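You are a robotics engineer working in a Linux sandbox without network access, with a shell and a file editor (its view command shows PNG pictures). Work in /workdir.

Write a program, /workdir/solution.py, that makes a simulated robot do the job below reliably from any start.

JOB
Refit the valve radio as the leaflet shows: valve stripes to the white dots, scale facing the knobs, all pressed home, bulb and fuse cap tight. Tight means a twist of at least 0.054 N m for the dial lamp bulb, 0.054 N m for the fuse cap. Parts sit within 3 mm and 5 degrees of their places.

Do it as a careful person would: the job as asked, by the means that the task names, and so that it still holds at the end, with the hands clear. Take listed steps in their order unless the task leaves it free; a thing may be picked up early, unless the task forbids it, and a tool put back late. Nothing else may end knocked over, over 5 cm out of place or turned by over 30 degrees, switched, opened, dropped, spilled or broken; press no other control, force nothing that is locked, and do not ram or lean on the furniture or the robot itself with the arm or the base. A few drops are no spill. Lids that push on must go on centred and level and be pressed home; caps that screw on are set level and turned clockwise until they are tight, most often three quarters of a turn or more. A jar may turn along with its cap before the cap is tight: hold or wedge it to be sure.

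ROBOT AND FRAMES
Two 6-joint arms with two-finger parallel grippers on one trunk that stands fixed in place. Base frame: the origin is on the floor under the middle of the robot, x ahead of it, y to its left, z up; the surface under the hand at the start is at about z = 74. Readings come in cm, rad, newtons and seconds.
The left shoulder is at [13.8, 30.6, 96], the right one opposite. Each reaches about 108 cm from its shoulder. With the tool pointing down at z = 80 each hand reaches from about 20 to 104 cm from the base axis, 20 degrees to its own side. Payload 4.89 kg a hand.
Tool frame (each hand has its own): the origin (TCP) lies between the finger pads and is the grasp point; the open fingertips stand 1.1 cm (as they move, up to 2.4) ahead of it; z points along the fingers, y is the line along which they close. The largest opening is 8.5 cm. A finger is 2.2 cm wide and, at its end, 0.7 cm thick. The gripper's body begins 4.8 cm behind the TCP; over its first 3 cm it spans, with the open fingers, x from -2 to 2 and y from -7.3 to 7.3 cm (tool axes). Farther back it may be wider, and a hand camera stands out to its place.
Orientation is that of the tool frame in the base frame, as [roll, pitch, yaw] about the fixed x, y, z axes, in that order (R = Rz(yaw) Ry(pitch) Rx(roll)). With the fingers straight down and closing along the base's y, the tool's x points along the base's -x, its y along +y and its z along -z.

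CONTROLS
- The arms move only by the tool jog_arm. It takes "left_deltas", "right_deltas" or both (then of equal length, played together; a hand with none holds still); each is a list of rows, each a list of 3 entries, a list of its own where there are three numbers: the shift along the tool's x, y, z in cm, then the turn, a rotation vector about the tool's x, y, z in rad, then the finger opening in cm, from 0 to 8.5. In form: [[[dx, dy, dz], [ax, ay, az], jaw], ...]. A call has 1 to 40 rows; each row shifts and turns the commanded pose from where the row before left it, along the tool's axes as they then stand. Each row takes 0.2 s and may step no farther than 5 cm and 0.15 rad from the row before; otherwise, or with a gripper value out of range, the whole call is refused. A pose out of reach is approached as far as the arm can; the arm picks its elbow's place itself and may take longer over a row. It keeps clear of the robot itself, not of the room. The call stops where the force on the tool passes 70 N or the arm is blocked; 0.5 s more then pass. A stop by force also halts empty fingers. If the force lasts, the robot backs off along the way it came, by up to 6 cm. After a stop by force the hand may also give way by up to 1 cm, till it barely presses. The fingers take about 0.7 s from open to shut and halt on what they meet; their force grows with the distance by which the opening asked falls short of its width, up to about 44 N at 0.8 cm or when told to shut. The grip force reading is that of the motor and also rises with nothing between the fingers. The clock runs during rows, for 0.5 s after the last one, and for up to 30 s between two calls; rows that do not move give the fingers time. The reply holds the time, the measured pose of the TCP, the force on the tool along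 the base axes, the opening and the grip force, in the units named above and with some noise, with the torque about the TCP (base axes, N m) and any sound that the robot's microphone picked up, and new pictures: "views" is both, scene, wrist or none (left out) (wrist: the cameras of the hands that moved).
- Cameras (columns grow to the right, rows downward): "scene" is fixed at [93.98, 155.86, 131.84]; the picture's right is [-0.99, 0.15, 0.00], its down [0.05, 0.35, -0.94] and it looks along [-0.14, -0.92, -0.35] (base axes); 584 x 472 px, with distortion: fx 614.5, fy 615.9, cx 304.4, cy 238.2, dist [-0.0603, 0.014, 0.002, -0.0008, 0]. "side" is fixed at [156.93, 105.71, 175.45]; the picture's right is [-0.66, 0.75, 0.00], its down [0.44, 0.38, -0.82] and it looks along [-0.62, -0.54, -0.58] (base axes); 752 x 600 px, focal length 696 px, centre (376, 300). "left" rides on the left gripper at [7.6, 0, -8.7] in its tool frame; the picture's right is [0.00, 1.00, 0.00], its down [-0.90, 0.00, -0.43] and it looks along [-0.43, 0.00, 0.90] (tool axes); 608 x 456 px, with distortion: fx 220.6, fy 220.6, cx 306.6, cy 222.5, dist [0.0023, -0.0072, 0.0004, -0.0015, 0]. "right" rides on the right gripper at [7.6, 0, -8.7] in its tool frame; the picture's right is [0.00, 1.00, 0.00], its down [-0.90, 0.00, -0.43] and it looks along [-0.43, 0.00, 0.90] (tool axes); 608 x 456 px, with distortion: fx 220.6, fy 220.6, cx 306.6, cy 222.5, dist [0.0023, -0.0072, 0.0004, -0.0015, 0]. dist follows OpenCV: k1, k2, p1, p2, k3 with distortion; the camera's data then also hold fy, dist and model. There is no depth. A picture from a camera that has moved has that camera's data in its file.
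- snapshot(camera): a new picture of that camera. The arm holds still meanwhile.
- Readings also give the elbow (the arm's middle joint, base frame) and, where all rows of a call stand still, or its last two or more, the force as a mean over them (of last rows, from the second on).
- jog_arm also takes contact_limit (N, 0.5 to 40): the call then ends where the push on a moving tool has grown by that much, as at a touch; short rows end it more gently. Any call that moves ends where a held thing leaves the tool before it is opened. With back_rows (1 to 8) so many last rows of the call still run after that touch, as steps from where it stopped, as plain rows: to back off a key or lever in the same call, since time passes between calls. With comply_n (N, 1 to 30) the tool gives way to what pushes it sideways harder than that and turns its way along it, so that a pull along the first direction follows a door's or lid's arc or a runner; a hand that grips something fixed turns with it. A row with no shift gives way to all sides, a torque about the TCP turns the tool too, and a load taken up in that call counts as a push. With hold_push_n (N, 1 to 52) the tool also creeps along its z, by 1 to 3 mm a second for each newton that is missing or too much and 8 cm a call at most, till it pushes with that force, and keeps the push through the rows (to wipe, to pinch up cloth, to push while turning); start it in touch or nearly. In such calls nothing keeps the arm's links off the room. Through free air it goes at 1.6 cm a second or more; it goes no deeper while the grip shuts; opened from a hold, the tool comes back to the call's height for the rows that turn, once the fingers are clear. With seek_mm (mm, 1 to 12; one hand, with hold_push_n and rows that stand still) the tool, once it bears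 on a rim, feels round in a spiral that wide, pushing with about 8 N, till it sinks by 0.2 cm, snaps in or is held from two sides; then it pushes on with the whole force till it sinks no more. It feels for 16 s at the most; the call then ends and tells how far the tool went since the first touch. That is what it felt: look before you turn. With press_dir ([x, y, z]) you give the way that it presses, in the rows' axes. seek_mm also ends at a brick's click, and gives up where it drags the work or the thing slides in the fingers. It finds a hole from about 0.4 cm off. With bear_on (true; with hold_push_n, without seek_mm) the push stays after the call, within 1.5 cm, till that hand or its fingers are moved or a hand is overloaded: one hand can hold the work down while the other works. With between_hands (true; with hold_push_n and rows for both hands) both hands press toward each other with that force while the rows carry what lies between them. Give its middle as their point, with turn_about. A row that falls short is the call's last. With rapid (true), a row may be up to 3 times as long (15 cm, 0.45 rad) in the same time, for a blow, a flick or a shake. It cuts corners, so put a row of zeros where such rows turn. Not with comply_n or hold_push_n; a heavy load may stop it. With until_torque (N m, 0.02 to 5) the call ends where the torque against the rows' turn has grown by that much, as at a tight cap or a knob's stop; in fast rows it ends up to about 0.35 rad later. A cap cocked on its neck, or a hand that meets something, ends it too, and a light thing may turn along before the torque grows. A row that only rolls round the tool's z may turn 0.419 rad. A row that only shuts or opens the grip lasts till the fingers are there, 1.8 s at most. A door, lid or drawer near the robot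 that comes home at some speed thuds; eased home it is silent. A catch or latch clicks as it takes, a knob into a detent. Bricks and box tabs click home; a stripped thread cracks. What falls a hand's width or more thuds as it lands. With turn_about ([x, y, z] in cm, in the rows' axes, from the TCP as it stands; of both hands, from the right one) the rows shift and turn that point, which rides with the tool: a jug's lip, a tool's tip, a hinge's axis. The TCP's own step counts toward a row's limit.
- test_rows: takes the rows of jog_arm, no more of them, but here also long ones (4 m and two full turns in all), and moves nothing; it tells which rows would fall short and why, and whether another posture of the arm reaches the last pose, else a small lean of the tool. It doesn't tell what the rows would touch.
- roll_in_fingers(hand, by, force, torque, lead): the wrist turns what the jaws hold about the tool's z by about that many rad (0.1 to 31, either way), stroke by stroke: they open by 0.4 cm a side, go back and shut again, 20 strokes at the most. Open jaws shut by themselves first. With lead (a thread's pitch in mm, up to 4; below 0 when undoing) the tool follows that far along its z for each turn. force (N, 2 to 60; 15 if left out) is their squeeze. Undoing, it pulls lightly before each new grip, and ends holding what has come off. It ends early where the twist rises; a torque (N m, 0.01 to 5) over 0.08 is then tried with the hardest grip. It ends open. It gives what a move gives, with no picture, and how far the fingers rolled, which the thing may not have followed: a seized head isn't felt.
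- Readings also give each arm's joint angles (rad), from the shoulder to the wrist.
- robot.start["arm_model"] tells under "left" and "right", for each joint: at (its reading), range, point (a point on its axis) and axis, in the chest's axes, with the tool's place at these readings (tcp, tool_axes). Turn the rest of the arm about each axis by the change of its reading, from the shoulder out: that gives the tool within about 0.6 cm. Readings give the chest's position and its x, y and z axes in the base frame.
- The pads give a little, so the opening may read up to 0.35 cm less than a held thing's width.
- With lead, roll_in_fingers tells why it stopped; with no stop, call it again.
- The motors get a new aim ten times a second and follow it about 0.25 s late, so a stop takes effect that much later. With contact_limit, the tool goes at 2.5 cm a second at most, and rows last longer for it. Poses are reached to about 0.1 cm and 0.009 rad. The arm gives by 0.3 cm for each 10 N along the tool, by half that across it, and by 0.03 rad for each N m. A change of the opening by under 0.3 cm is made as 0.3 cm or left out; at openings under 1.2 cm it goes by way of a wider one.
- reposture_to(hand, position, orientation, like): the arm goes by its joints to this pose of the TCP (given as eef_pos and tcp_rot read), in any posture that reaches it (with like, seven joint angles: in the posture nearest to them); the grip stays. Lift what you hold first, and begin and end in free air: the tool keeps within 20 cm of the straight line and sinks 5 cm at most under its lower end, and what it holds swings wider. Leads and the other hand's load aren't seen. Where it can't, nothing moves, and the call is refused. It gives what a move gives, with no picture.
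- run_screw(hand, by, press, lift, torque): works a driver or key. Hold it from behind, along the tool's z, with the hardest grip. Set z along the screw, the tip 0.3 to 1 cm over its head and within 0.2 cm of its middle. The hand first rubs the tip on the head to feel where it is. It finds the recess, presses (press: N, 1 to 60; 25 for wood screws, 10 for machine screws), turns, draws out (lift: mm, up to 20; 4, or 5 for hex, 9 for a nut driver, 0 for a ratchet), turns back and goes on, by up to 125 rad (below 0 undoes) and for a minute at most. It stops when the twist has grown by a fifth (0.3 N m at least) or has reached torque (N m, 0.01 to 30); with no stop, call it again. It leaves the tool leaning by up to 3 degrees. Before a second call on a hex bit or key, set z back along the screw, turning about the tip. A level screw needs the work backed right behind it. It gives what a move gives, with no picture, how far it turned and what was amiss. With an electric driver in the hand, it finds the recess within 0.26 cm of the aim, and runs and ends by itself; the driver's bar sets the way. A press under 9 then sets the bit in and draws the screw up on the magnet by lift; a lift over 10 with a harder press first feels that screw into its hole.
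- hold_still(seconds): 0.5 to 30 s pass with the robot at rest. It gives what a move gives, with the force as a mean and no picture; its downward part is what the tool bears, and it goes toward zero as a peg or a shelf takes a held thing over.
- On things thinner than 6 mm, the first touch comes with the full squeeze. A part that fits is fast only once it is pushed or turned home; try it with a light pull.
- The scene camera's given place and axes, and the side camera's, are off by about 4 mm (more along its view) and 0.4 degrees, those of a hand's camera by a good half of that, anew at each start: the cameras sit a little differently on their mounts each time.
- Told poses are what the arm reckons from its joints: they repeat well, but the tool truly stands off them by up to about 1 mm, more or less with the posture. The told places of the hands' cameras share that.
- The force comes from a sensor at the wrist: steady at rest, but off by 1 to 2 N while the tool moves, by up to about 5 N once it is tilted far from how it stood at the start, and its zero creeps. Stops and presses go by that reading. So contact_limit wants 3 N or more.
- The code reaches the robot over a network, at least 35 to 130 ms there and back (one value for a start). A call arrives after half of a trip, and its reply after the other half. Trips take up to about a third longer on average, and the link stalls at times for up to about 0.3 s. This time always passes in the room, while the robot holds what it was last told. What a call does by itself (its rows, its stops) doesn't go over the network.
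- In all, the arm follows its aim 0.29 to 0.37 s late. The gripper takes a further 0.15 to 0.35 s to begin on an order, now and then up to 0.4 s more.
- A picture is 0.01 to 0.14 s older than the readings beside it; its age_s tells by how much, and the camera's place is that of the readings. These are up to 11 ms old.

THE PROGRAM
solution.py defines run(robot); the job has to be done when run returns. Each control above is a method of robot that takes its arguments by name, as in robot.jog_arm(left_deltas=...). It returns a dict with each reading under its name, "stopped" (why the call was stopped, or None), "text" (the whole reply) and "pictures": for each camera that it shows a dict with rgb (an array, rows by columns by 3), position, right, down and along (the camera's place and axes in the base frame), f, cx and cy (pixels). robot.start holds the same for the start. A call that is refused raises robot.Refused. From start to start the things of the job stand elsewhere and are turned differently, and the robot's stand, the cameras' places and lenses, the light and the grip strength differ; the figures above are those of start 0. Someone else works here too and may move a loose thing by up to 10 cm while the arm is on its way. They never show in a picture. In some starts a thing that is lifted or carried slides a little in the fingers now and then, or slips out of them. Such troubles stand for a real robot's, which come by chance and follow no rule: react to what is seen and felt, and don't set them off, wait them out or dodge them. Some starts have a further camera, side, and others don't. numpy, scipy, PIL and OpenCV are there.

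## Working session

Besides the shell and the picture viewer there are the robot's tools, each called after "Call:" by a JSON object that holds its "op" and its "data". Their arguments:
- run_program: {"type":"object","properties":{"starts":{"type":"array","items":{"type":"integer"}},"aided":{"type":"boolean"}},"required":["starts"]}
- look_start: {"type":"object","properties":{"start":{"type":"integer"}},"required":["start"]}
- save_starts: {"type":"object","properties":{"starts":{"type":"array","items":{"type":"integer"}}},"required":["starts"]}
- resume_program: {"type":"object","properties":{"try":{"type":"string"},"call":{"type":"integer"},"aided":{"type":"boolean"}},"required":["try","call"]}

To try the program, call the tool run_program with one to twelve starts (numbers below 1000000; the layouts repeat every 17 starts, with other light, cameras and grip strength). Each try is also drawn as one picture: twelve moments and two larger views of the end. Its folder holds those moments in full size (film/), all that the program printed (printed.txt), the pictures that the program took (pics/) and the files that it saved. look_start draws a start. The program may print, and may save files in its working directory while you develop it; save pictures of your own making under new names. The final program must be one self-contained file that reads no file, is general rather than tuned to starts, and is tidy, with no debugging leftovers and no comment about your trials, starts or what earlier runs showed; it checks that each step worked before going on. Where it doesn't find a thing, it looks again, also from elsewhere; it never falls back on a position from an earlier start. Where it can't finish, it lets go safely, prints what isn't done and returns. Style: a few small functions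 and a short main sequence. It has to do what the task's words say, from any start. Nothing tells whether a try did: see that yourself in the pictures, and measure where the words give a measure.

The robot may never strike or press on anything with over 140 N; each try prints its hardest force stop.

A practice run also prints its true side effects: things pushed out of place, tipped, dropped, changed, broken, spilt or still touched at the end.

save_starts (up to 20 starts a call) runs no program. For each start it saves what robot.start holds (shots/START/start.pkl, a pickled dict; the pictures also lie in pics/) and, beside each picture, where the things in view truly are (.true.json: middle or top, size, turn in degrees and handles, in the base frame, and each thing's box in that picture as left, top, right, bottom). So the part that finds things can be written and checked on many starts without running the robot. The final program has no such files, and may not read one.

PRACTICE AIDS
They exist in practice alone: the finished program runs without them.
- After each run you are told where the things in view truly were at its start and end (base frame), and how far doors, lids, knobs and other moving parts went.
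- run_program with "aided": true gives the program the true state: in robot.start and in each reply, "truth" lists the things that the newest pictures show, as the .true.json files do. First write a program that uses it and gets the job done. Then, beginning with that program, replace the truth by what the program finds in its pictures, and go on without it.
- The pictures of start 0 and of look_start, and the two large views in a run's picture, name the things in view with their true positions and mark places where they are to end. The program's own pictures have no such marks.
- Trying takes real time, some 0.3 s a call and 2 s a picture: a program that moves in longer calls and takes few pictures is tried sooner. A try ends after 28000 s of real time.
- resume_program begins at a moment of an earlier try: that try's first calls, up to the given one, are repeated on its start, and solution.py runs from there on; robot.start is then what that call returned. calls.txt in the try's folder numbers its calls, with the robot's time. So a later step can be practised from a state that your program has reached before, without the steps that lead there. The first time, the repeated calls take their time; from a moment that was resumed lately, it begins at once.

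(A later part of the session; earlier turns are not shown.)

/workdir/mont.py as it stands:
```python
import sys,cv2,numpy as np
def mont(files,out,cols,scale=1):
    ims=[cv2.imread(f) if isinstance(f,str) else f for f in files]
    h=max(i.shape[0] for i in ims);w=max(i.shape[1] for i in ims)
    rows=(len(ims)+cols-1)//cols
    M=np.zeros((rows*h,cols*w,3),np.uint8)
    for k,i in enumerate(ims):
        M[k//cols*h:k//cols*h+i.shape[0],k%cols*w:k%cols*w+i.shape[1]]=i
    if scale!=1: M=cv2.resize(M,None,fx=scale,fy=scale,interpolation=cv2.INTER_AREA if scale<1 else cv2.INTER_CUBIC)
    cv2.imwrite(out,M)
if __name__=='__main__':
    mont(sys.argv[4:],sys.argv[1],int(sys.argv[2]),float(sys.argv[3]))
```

```bash
cd /workdir; ls; wc -l src/*.py xlib.py dev.py
```

```text
ba0.pkl
ba0.py
col.pkl
col.py
dev.py
ex1.py
ex2.py
ex3.py
ex4.py
ex5.py
geo.py
lab.py
labels.pkl
lib0.py
meas.py
mk.sh
mont.py
ortho.py
pics
runs
shots
solution.py
src
start0
t1.py
v
xlib.py
   77 src/10_geometry.py
   56 src/20_kinematics.py
   57 src/25_hand.py
  123 src/30_pictures.py
  124 src/35_models.py
  124 src/40_fitting.py
   75 xlib.py
   67 dev.py
  703 total
```

```bash
cd /workdir; cat src/10_geometry.py src/20_kinematics.py src/25_hand.py src/30_pictures.py
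```

```text
"""Refits the valve radio in the order of its leaflet. Lengths are in cm, poses are 4 x 4 matrices."""
import itertools
from dataclasses import dataclass

import cv2
import numpy as np
from scipy.optimize import least_squares, minimize
from scipy.spatial.transform import Rotation

X, Y, Z = np.eye(3)
TABLE_Z, TRAY_Z, RACK_Z, DECK_Z = 74.0, 76.2, 76.4, 78.6


class Trouble(Exception):
    """A step did not work out; the text tells how."""


# ---------------------------------------------------------------- poses

def unit(v):
    return np.asarray(v, float) / np.linalg.norm(v, axis=-1, keepdims=True)


def pose(position=(0, 0, 0), rotation=np.eye(3)):
    T = np.eye(4)
    T[:3, :3], T[:3, 3] = rotation, position
    return T


def shift(x=0.0, y=0.0, z=0.0):
    return pose((x, y, z))


def turn(vector):
    return pose(rotation=Rotation.from_rotvec(vector).as_matrix())


def flat(x, y, z, yaw):
    return shift(x, y, z) @ turn(Z * yaw)


def aimed(position, z_axis, x_hint):
    """The pose with this z axis whose x axis is nearest to the hint."""
    z = unit(z_axis)
    y = unit(np.cross(z, x_hint))
    return pose(position, np.c_[np.cross(y, z), y, z])


def inverse(T):
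    return np.linalg.inv(T)


def apply(T, points):
    return np.asarray(points, float) @ T[:3, :3].T + T[:3, 3]


def rotvec(T):
    return Rotation.from_matrix(T[:3, :3]).as_rotvec()


def gap(A, B):
    """Distance and angle between two poses."""
    return np.linalg.norm(A[:3, 3] - B[:3, 3]), np.linalg.norm(rotvec(inverse(A) @ B))


def compass(count):
    return np.arange(count) * 2 * np.pi / count


def heading(angle):
    return np.array([np.cos(angle), np.sin(angle), 0.0])


def yaw_of(T):
    return np.arctan2(T[1, 0], T[0, 0])


# ---------------------------------------------------------------- arm kinematics

UPPER_ARM, FOREARM, SIDE_STEP, WRIST, HAND = 42.5, 39.2, 13.4, 10.0, 24.2
ROLL_LIMIT = 3.0


def shoulder(side):
    """side is +1 for the left arm and -1 for the right one."""
    return np.array([6.0, 42.0 * side, 96.0])


def dot(a, b):
    return (a * b).sum(-1)


def arm_plane(azimuth):
    zero = np.zeros_like(azimuth)
    return np.stack([np.cos(azimuth), np.sin(azimuth), zero], -1), np.stack([-np.sin(azimuth), np.cos(azimuth), zero], -1)


def forward(side, joints):
    """Tool poses for rows of six joint angles, and the points elbow, forearm end, first and second wrist."""
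    pan, lift, bend, pitch, swing, roll = np.asarray(joints).T[:, :, None]
    out, across = arm_plane(-side * pan[:, 0])
    elbow = shoulder(side) + UPPER_ARM * (np.sin(lift) * out + np.cos(lift) * Z)
    end = elbow + FOREARM * (np.sin(lift + bend) * out + np.cos(lift + bend) * Z)
    lean = pitch - lift - bend
    link = np.cos(lean) * out + np.sin(lean) * Z
    z = (np.sin(lean) * out - np.cos(lean) * Z) * np.sin(swing) - side * across * np.cos(swing)
    x = -link * np.cos(roll) + side * np.cross(z, link) * np.sin(roll)
    first = end - side * SIDE_STEP * across
    second = first + WRIST * link
    tools = np.tile(np.eye(4), (len(z), 1, 1))
    tools[:, :3] = np.stack([x, np.cross(z, x), z, second + HAND * z], -1)
    return tools, (elbow, end, first, second)


def backward(side, tools):
    """Joint angles (elbow up) for a stack of tool poses, and whether each pose is within reach."""
    x, z = tools[:, :3, 0], tools[:, :3, 2]
    wrist = tools[:, :3, 3] - HAND * z - shoulder(side)
    radius = np.maximum(np.hypot(wrist[:, 0], wrist[:, 1]), SIDE_STEP)
    azimuth = np.arctan2(wrist[:, 1], wrist[:, 0]) + side * np.arcsin(SIDE_STEP / radius)
    out, across = arm_plane(azimuth)
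    swing = np.arccos(np.clip(-side * dot(z, across), -1, 1))
    lean = np.arctan2(dot(z, out), -z[:, 2])
    link = np.cos(lean)[:, None] * out + np.sin(lean)[:, None] * Z
    u, v = dot(wrist - WRIST * link, out), (wrist - WRIST * link)[:, 2]
    cosine = (u * u + v * v - UPPER_ARM ** 2 - FOREARM ** 2) / (2 * UPPER_ARM * FOREARM)
    bend = np.arccos(np.clip(cosine, -1, 1))
    lift = np.arctan2(u, v) - np.arctan2(FOREARM * np.sin(bend), UPPER_ARM + FOREARM * np.cos(bend))
    roll = np.arctan2(side * dot(np.cross(link, x), z), -dot(link, x))
    joints = np.stack([-side * azimuth, lift, bend, lean + lift + bend, swing, roll], -1)
    return joints, (bend > 0.1) & (bend < 2.7) & (abs(roll) < ROLL_LIMIT) & (np.sin(swing) > 0.25) & (radius > 25)


# ---------------------------------------------------------------- moving one hand

def between(A, B, step=4.5, angle=0.14):
    """Poses on the straight way from A (left out) to B."""
    distance, turned = gap(A, B)
    count = int(max(1, np.ceil(distance / step), np.ceil(turned / angle)))
    rotation = rotvec(inverse(A) @ B)
    return [pose(A[:3, 3] + (B - A)[:3, 3] * k, (A @ turn(rotation * k))[:3, :3]) for k in np.arange(1, count + 1) / count]


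class Hand:
    def __init__(self, robot, name):
        self.robot, self.name, self.side = robot, name, 1 if name == "left" else -1
        self.mount, self.grey = np.eye(4), np.array([115, 110, 100], np.float32)
        self.read(robot.start)
        self.jaw = min(self.opening, 8.5)

    def read(self, reply):
        self.reply, self.stopped = reply, reply.get("stopped")
        reading = lambda key: np.array(reply[f"{self.name}_{key}"], float)
        self.tool = pose(reading("eef_pos"), Rotation.from_euler("xyz", reading("tcp_rot")).as_matrix())
        self.opening, self.squeeze = float(reading("opening")), float(reading("grasp_force"))
        self.force, self.torque = reading("wrist_force"), reading("torque")

    def play(self, poses, **options):
        """Runs the tool through the poses; tells whether it got through without a stop."""
        steps = [inverse(A) @ B for A, B in zip([self.tool] + poses, poses)]
        rows = [[step[:3, 3].tolist(), rotvec(step).tolist(), float(self.jaw)] for step in steps]
        for first in range(0, len(rows), 40):
            self.read(self.robot.jog_arm(**{f"{self.name}_deltas": rows[first:first + 40]}, **options))
            if self.stopped:
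                return False
        return True

    def line(self, goal, step=4.5, rest=0, **options):
        return self.play(between(self.tool, goal, step) + [goal] * rest, **options)

    def settle(self, goal):
        """Takes out what is left of the way to the goal."""
        for _ in range(3):
            distance, angle = gap(self.tool, goal)
            if distance < 0.025 and angle < 0.003:
                break
            self.line(goal, rest=1)

    def grip(self, jaw):
        self.jaw = float(np.clip(jaw, 0, 8.5))
        self.play([self.tool])

    def rest(self, seconds=0.5):
        self.read(self.robot.hold_still(seconds=seconds))

    def look(self):
        picture = self.robot.snapshot(camera=self.name)["pictures"][self.name]
        return View(picture, self, self.tool, self.opening)


# ---------------------------------------------------------------- pictures

CAMERA = pose((7.6, 0, -8.7), [[0, -0.902, -0.431], [1, 0, 0], [0, -0.431, 0.902]])


def fingertip(opening):
    """How far the fingertips stand ahead of the TCP."""
    return np.sqrt(5.75 ** 2 - (opening / 2 - 0.57) ** 2) - 3.3


def corners(x, y, z):
    return np.array(list(itertools.product(x, y, z)), float)


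def gripper_pieces(opening):
    """The gripper as convex pieces in the tool frame, slightly too large."""
    y, tip = opening / 2, fingertip(opening)
    pad = np.r_[corners((-1.2, 1.2), (y - 0.1, y + 0.95), (tip - 3.9, tip + 0.1)), corners((-1.0, 1.0), (y + 1.6,), (tip - 0.8, tip - 3.9))]
    link = np.r_[corners((-1.5, 1.5), (y, y + 1.5), (tip - 3.3,)), corners((-1.5, 1.5), (y + 3.4,), (tip - 4.6,)),
                 corners((-2.1, 2.1), (y - 0.2,), (tip - 4.0,)), corners((-2.1, 2.1), (0.5, 7.2), (-7.5, -9.0))]
    palm = corners((-3.3, 3.3), (-3.5, 3.5), (-6.0, -9.0))
    return [pad, link, pad * [1, -1, 1], link * [1, -1, 1], palm]


class View:
    """A picture freed of distortion. The hand that took it lends its mount correction and white balance."""

    def __init__(self, picture, hand, tool, opening):
        self.hand, self.tool, self.opening = hand, tool, opening
        self.told = pose(picture["position"], np.c_[picture["right"], picture["down"], picture["along"]])
        self.focal = np.array([picture["f"], picture.get("fy", picture["f"])])
        self.centre = np.array([picture["cx"], picture["cy"]])
        K = np.array([[self.focal[0], 0, self.centre[0]], [0, self.focal[1], self.centre[1]], [0, 0, 1]])
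        raw = np.asarray(picture["rgb"], np.float32)
        maps = cv2.initUndistortRectifyMap(K, np.asarray(picture.get("dist", np.zeros(5)), float), None, K,
                                           raw.shape[1::-1], cv2.CV_32FC1)
        self.rgb = cv2.remap(raw, *maps, cv2.INTER_CUBIC, borderMode=cv2.BORDER_REPLICATE)
        self.rgb = cv2.GaussianBlur(self.rgb, (0, 0), 0.55).clip(0, 255)
        self.hidden = np.ones(raw.shape[:2], np.uint8)
        self.hidden[4:-4, 4:-4] = 0
        for piece in gripper_pieces(opening):
            fill(self.hidden, self.project(apply(tool, piece)), 1)

    @property
    def camera(self):
        return self.told @ self.hand.mount

    def project(self, points):
        camera = self.camera
        local = (points - camera[:3, 3]) @ camera[:3, :3]
        return local[..., :2] / np.maximum(local[..., 2:], 0.3) * self.focal + self.centre

    def on_level(self, pixels, z):
        """Where the rays of these pixels meet the level z."""
        camera = self.camera
        rays = np.c_[(np.asarray(pixels) - self.centre) / self.focal, np.ones(len(pixels))] @ camera[:3, :3].T
        return camera[:3, 3] + rays * ((z - camera[2, 3]) / np.minimum(rays[:, 2:], -1e-3))

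    def shows(self, pixels):
        return sample(self.hidden, pixels, outside=1) == 0

    def tones(self, pixels):
        """Log brightness, redness and yellowness at these pixels, all zero for the bench's grey."""
        logs = np.log((sample(self.rgb, pixels) / self.hand.grey + 0.12) / 1.12)
        return logs @ np.float32([[1 / 3, 1, 0.5], [1 / 3, -1, 0.5], [1 / 3, 0, -1]])


def fill(image, pixels, value):
    hull = cv2.convexHull(np.round(np.clip(pixels, -5000, 5000) * 16).astype(np.int32))
    cv2.fillConvexPoly(image, hull, value, shift=4)


def sample(image, pixels, outside=0):
    """The picture's values at any array of pixel positions."""
    rows = np.asarray(pixels, np.float32).reshape(-1, 2)
    padded = np.pad(rows, ((0, -len(rows) % 256), (0, 0))).reshape(-1, 256, 2)
    values = cv2.remap(image, padded, None, cv2.INTER_LINEAR, borderValue=(outside,) * 4)
    return values.reshape(-1, *image.shape[2:])[:len(rows)].reshape(pixels.shape[:-1] + image.shape[2:])


def plane_points(frame, xs, ys):
    return frame[:3, 3] + xs[None, :, None] * frame[:3, 0] + ys[:, None, None] * frame[:3, 1]


def bench_grey(views):
    """The median colour of the nearly colourless pixels."""
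    pixels = np.concatenate([view.rgb[view.hidden == 0][::5] for view in views]) + 1
    grey = np.median(pixels, 0)
    for width in (0.25, 0.12, 0.06):
        ratio = np.log(pixels / grey)
        grey = np.median(pixels[(np.ptp(ratio, axis=1) < width) & (abs(ratio[:, 1]) < 0.5)], 0)
    return grey


# Each material's tones run from its shaded to its lit end; the last number is the spread of its hue.
COLOURS = {
    "table": ((-0.8, 0.0, -0.005), (0.2, 0.0, -0.005), 0.022),
    "paper": ((0.15, 0.012, 0.035), (0.6, 0.012, 0.035), 0.018),
    "wood": ((-0.5, 0.2, 0.4), (0.4, 0.19, 0.38), 0.04),
    "black": ((-1.6, 0.01, -0.01), (-0.55, 0.0, -0.05), 0.03),
    "grey": ((-0.3, -0.025, -0.07), (0.3, -0.035, -0.085), 0.02),
    "silver": ((0.55, -0.025, -0.07), (1.0, -0.05, -0.13), 0.035),
    "brass": ((0.0, 0.02, 0.08), (0.5, 0.07, 0.22), 0.03),
    "brown": ((-1.0, 0.37, 0.39), (-0.15, 0.13, 0.08), 0.04),
    "red": ((-0.8, 1.05, 0.64), (0.0, 0.6, 0.3), 0.09),
    "gold": ((-0.7, 0.2, 0.7), (0.3, 0.22, 1.0), 0.1),
    "blue": ((-0.6, -0.43, -0.76), (0.25, -0.17, -0.4), 0.07),
    "green": ((-0.7, -0.53, 0.09), (0.3, -0.2, 0.0), 0.06),
}


def colour_odds(tones):
    """For each tone, the odds of the materials in COLOURS (last axis)."""
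    likeness = []
    for shaded, lit, spread in COLOURS.values():
        scale = np.float32([0.15, spread, spread])
        span, offset = np.float32(np.subtract(lit, shaded)) / scale, (tones - np.float32(shaded)) / scale
        miss = offset - np.clip(offset @ span / (span @ span), 0, 1)[..., None] * span
        likeness.append((1 + np.einsum("...i,...i", miss, miss) / 6) ** -4)
    likeness = np.stack(likeness, -1)
    return likeness / (likeness.sum(-1, keepdims=True) + 0.01)
```

```bash
cd /workdir; cat src/35_models.py src/40_fitting.py
```

```text
# ---------------------------------------------------------------- shapes

def lathe(profile, x=0.0, y=0.0, sides=32):
    """The corners of a round convex piece, from its (z, radius) profile."""
    return np.array([(x + r * np.cos(a), y + r * np.sin(a), z) for z, r in profile for a in compass(sides)])


def faces(x, y, z):
    """A block as six pieces, so that its inner edges count too."""
    spans = [x, y, z]
    return [corners(*spans[:axis], (end,), *spans[axis + 1:]) for axis in range(3) for end in spans[axis]]


def patch(x, y, width, depth):
    return corners((x - width / 2, x + width / 2), (y - depth / 2, y + depth / 2), (0,))


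def disc(x, y, radius):
    return lathe([(0, radius)], x, y)


def area(x, y, width, depth, step=0.25):
    """Points that fill a rectangle."""
    spread = lambda middle, size: middle + np.linspace(-size / 2, size / 2, int(size / step) + 2)
    return corners(spread(x, width), spread(y, depth), (0,))


def border(x, y, width, depth):
    points = area(x, y, width, depth)
    return points[np.maximum(abs(points[:, 0] - x) / width, abs(points[:, 1] - y) / depth) > 0.499]


def spots(places, radius):
    return np.concatenate([lathe([(0, radius), (0, radius / 2)], x, y, 12) for x, y in places])


def rings(places, radius):
    return np.concatenate([disc(x, y, radius) for x, y in places])


# ---------------------------------------------------------------- the parts

PIN = 1.3


@dataclass
class Kind:
    """A part's shape. Its frame has the origin at the foot and z up its axis; a valve's stripe faces -y."""
    pieces: list
    half: tuple  # half widths along x and y
    bands: tuple  # (colour, from z, to z)
    grip: tuple  # the stretch of the axis that the pads may hold
    symmetry: int  # how many rolls are alike; 0 for any
    pins: tuple = ()
    square: bool = False

    def __post_init__(self):
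        self.height = max(piece[:, 2].max() for piece in self.pieces)


def pinned(body, pins, **rest):
    return Kind(body + [lathe([(0, 0.07), (0.15, 0.12), (PIN, 0.12)], x, y, 8) for x, y in pins], pins=pins, **rest)


def valve(base, glass, radius, height):
    body = [lathe([(PIN, 1.42), (3.3, 1.42)]),
            lathe([(3.3, radius - 0.1), (3.55, radius), (height - 1.15, radius), (height - 0.4, 0.73 * radius), (height, 0.27)])]
    return pinned(body, ((0, 0.95), (0, -0.65), (0.8, 0), (-0.8, 0)), half=(radius, radius), symmetry=1,
                  bands=((base, PIN, 3.3), (glass, 3.3, height - 0.3)), grip=(3.6, height - 1.15))


KINDS = {
    "mixer": valve("black", "red", 1.32, 7.28),
    "detector": valve("black", "gold", 1.32, 7.28),
    "amplifier": valve("black", "grey", 1.32, 7.28),
    "output": valve("brown", "black", 1.47, 8.45),
    "rectifier": valve("brown", "clear", 1.49, 9.08),
    "capacitor": pinned([lathe([(PIN, 1.53), (6.95, 1.53), (7.05, 1.43)])], ((0.6, 0), (-0.6, 0)), half=(1.53, 1.53),
                        symmetry=2, bands=(("blue", PIN, 7.05),), grip=(2.0, 6.9)),
    "coil can": pinned(faces((-1.48, 1.48), (-1.48, 1.48), (PIN, 6.75)), tuple(itertools.product((0.7, -0.7), repeat=2)),
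                       half=(1.5, 1.5), symmetry=4, square=True, bands=(("silver", PIN, 6.75),), grip=(2.0, 6.7)),
    "plug": pinned(faces((-1.37, 1.37), (-1.0, 1.0), (PIN, 3.4)), ((0.45, 0), (-0.45, 0)), half=(1.4, 1.0), symmetry=2,
                   square=True, bands=(("green", PIN, 3.4),), grip=(1.5, 3.3)),
    "bulb": Kind([lathe([(0, 0.25), (0.1, 0.36), (0.95, 0.36)]), lathe([(0.95, 0.57), (2.4, 0.65), (2.87, 0.25)])],
                 half=(0.65, 0.65), symmetry=0, bands=(("gold", 0.95, 2.8),), grip=(1.2, 2.5)),
    "aerial": pinned([lathe([(PIN, 0.8), (3.3, 0.8)]), lathe([(3.3, 0.5), (10.1, 0.4)])], ((0, 0),), half=(0.5, 0.5), symmetry=0,
                     bands=(("black", PIN, 3.3),), grip=(4.0, 9.5)),
}

# The deck's frame: x along the valve row toward the mixer, y from the knobs to the scale, z = 0 on the deck.
VALVE_X = {"rectifier": -13.0, "output": -6.5, "detector": 0.0, "amplifier": 6.5, "mixer": 13.0}
VALVE_Y = -1.3
PLATES = [(-4.8, 5.2), (2.5, 5.2), (9.0, 5.2)]
DECK_MARKS = ([disc(x, VALVE_Y, 1.54) for x in (-13.0, -6.5, 0.0)] + [patch(x, y, 3.4, 3.4) for x, y in PLATES]
              + [patch(-7.5, -8.0, 3.2, 2.4), patch(-15.0, 9.5, 2.2, 2.2)]
              + [patch(x, -4.6, 4.4, 1.0) for x in VALVE_X.values()] + [disc(x, -3.55, 0.22) for x in VALVE_X.values()])
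BROWN_PLACES = PLATES + [(x, VALVE_Y) for x in (-13.0, -6.5, 0.0)] + [(-7.5, -8.0)]
DECK_LOOK = [("brown", DECK_Z, spots(BROWN_PLACES, 1.1), 1.0), ("brown", DECK_Z, rings(BROWN_PLACES, 2.9), -1.0),
             ("red", DECK_Z, area(13, -4.6, 3.6, 0.4), 0.3), ("gold", DECK_Z, area(0, -4.6, 3.6, 0.4), 0.3)]

# The rack is the wooden tray with the holes, the tray the one with the scale. Their frames lie in the middle of their tops.
RACK_HOLES = [(x, y) for x in (6.3, 0.0, -6.3) for y in (-3.5, 4.0, 11.5) if (x, y) != (-6.3, 11.5)]
AERIAL_HOLE, PLUG_HOLE, BULB_HOLE = (-6.3, 11.5), (2.0, -11.0), (-6.0, -5.0)
KNOB_PLACES = [(-6.0, 5.5), (-0.5, 5.5), (-3.5, 0.25)]
RACK_MARKS = [disc(x, y, 1.08) for x, y in RACK_HOLES] + [disc(*PLUG_HOLE, 0.72), patch(0, 0, 18, 30) + [0, 0, -0.01]]
TRAY_MARKS = [disc(*BULB_HOLE, 0.5), patch(0, 0, 18, 30)]


def wood_look(z, width, depth):
    return [("wood", z, area(0, 0, width - 1, depth - 1, 0.5), 0.3), ("wood", z, border(0, 0, width - 1.5, depth - 1.5), 0.4),
            ("wood", z, border(0, 0, width + 1.5, depth + 1.5), -0.7)]


RACK_LOOK = wood_look(RACK_Z, 18, 30) + [("wood", RACK_Z, spots(RACK_HOLES, 0.7), -0.7), ("wood", RACK_Z, rings(RACK_HOLES, 2.4), 0.7)]
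TRAY_LOOK = wood_look(TRAY_Z, 18, 30) + [("wood", 78.0, spots(KNOB_PLACES + [(-3.5, -11.0)], 0.9), -0.7),
                                          ("wood", TRAY_Z, area(-3.5, -5, 8, 4), 0.7)]

LEAFLET_SHEET = turn(X * np.radians(57))
LEAFLET_MARKS = [apply(LEAFLET_SHEET, patch(0, 15, 42, 30))]
LEAFLET_LOOK = ([("paper", TABLE_Z, area(0, 1.5, 40, 1), 1.0), ("paper", TABLE_Z, area(0, -2, 40, 1), -1.0)]
                + [("paper", TABLE_Z + z, area(side * x, 0.65 * z, 0.5, 1), weight)
                   for z in (0, 8, 16) for side in (1, -1) for x, weight in ((20, 0.15), (23, -0.15))])


# ---------------------------------------------------------------- fitting models to pictures

def outline(view, pieces, T, spacing=2.5):
    """Model points on the outlines that the view shows, with their outward normals in the picture."""
    cover, eye, found = view.hidden.copy(), apply(inverse(T), view.camera[:3, 3]), []
    for vertices in sorted(pieces, key=lambda piece: np.linalg.norm(piece.mean(0) - eye)):
        pixels = view.project(apply(T, vertices))
        ring = cv2.convexHull(pixels.astype(np.float32), returnPoints=False)[:, 0]
        ring = np.r_[ring, ring[0]]
        sides = np.diff(pixels[ring], axis=0) + 1e-9
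        run = np.r_[0, np.cumsum(np.linalg.norm(sides, axis=1))]
        if 6 < run[-1] < 4000:
            at = np.arange(spacing / 2, run[-1], spacing)
            points = np.stack([np.interp(at, run, vertices[ring, axis]) for axis in range(3)], -1)
            normals = unit(sides[np.searchsorted(run, at) - 1][:, ::-1] * [1, -1])
            spots = view.project(apply(T, points))
            free = (sample(cover, spots + 1.5 * normals, 1) == 0) & (sample(cover, spots - 1.5 * normals, 1) == 0)
            found.append((points[free], normals[free]))
        if np.ptp(vertices[:, 2]) > 0 or np.ptp(vertices[:, 0]) < 10:
            fill(cover, pixels, 1)
    return [np.concatenate(column) for column in zip(*found)] if found else (np.zeros((0, 3)), np.zeros((0, 2)))


def nearest_edges(view, pixels, normals, reach):
    """The edge next to each pixel along its normal, and a weight for its contrast."""
    steps = np.arange(-reach - 1.5, reach + 1.6, 0.5)
    line = pixels[:, None] + steps[None, :, None] * normals[:, None]
    along = (normals[:, ::-1] * [1, -1])[:, None]
    profile = np.sqrt(sum(sample(view.rgb, line + k * along) for k in (-1, 0, 1)) / 3 / view.hand.grey + 0.05)
    slope = np.linalg.norm(profile[:, 3:] - profile[:, :-3], axis=2)
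    middle = (steps[3:] + steps[:-3]) / 2
    before, here, after = slope[:, :-2], slope[:, 1:-1], slope[:, 2:]
    merit = np.sqrt(here) * ((here > before) & (here >= after)) * np.exp(-(middle[1:-1] / reach) ** 2)
    pick = np.arange(len(pixels)), merit.argmax(1)
    nudge = 0.25 * (before - after)[pick] / np.minimum((before - 2 * here + after)[pick], -1e-6)
    weight = np.clip((here[pick] - 0.03) / 0.08, 0, 1) * (merit[pick] > 0)
    return pixels + (middle[1:-1][pick[1]] + nudge.clip(-0.5, 0.5))[:, None] * normals, weight


def fit_edges(views, pieces, place, slack, reaches=(6, 4, 2.5, 2)):
    """Finds the numbers n for which the model at place(n, view) lies on the pictures' edges.

    slack tells how far each number may be from zero. Also gives the share of the outline that met an edge."""
    numbers, share = np.zeros(len(slack)), 0.0
    for reach in reaches:
        marks = []
        for view in views:
            T = place(numbers, view)
            points, normals = outline(view, pieces, T)
            if len(points):
                marks.append((view, points, normals, *nearest_edges(view, view.project(apply(T, points)), normals, reach)))
        if not marks:
            return numbers, 0.0
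        weights = np.concatenate([mark[4] for mark in marks])

        def misses(n):
            return np.concatenate([dot(view.project(apply(place(n, view), points)) - edges, normals)
                                   for view, points, normals, edges, _ in marks])

        for _ in range(4):
            miss = misses(numbers)
            slopes = np.stack([misses(numbers + 1e-4 * e) - miss for e in np.eye(len(slack))], 1) / 1e-4
            weighted = slopes.T * weights / (1 + (miss / (0.3 * reach)) ** 2)
            prior = 1 / np.asarray(slack, float) ** 2
            numbers = numbers - np.linalg.solve(weighted @ slopes + np.diag(prior), weighted @ miss + prior * numbers)
        share = np.mean((abs(misses(numbers)) < 1.0) & (weights > 0.2))
    return numbers, share


def nudged(T, n):
    """T moved on its level by n = (x, y, yaw)."""
    return shift(*T[:3, 3]) @ flat(n[0], n[1], 0, n[2]) @ pose(rotation=T[:3, :3])


def fit_flat(views, pieces, T, reaches=(6, 4, 2.5, 2)):
    """Refines the pose of a thing that rests on a level surface."""
    n, share = fit_edges(views, pieces, lambda n, view: nudged(T, n), (1.0, 1.0, 0.3), reaches)
    return nudged(T, n), share


class Chart:
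    """The odds of the materials on level planes round a place, merged from several views."""

    def __init__(self, views, middle, reach, cell=0.25):
        self.views, self.cell, self.levels = views, cell, {}
        self.xs, self.ys = (middle[axis] + np.arange(-reach, reach, cell) for axis in range(2))

    def odds(self, z, colour):
        z = round(z, 1)
        if z not in self.levels:
            points = plane_points(shift(z=z), self.xs, self.ys).astype(np.float32)
            total, weights = np.zeros(points.shape[:2] + (len(COLOURS),), np.float32), np.full(points.shape[:2], 1e-3, np.float32)
            for view in self.views:
                rays, pixels = view.camera[:3, 3] - points, view.project(points)
                weight = (rays[..., 2] ** 2 / dot(rays, rays)) ** 4 * (30 / rays[..., 2]) ** 2
                seen = view.shows(pixels) & (weight > 0.003)
                if seen.any():
                    total[seen] += colour_odds(view.tones(pixels[seen])) * weight[seen, None]
                    weights[seen] += weight[seen]
            self.levels[z] = (total / weights[..., None]).astype(np.float16)
        return self.levels[z][..., list(COLOURS).index(colour)].astype(np.float32)

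    def match(self, look, yaws, count=1, apart=3.0, allowed=None):
        """The best (score, x, y, yaw) for a look: a list of (colour, level, points, weight)."""
        radius = int(max(np.linalg.norm(term[2], axis=1).max() for term in look) / self.cell) + 2
        maps = {term[:2]: self.odds(term[1], term[0]) for term in look}
        scores = []
        for yaw in yaws:
            kernels = {key: np.zeros((2 * radius + 1,) * 2, np.float32) for key in maps}
            for colour, z, points, weight in look:
                column, row = np.round(apply(turn(Z * yaw), points)[:, :2] / self.cell + radius).astype(int).T
                np.add.at(kernels[colour, z], (row, column), weight / len(points))
            scores.append(sum(cv2.filter2D(maps[key], -1, kernels[key], borderType=cv2.BORDER_CONSTANT) for key in maps))
        best, best_yaw = np.max(scores, 0), np.asarray(yaws)[np.argmax(scores, 0)]
        if allowed:
            best[~allowed(plane_points(np.eye(4), self.xs, self.ys))] = -1
        found = []
        for _ in range(count):
            row, column = np.unravel_index(best.argmax(), best.shape)
            found.append((best[row, column], self.xs[column], self.ys[row], best_yaw[row, column]))
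            best[np.hypot(*np.meshgrid(self.xs - self.xs[column], self.ys - self.ys[row])) < apart] = -1
        return found
```

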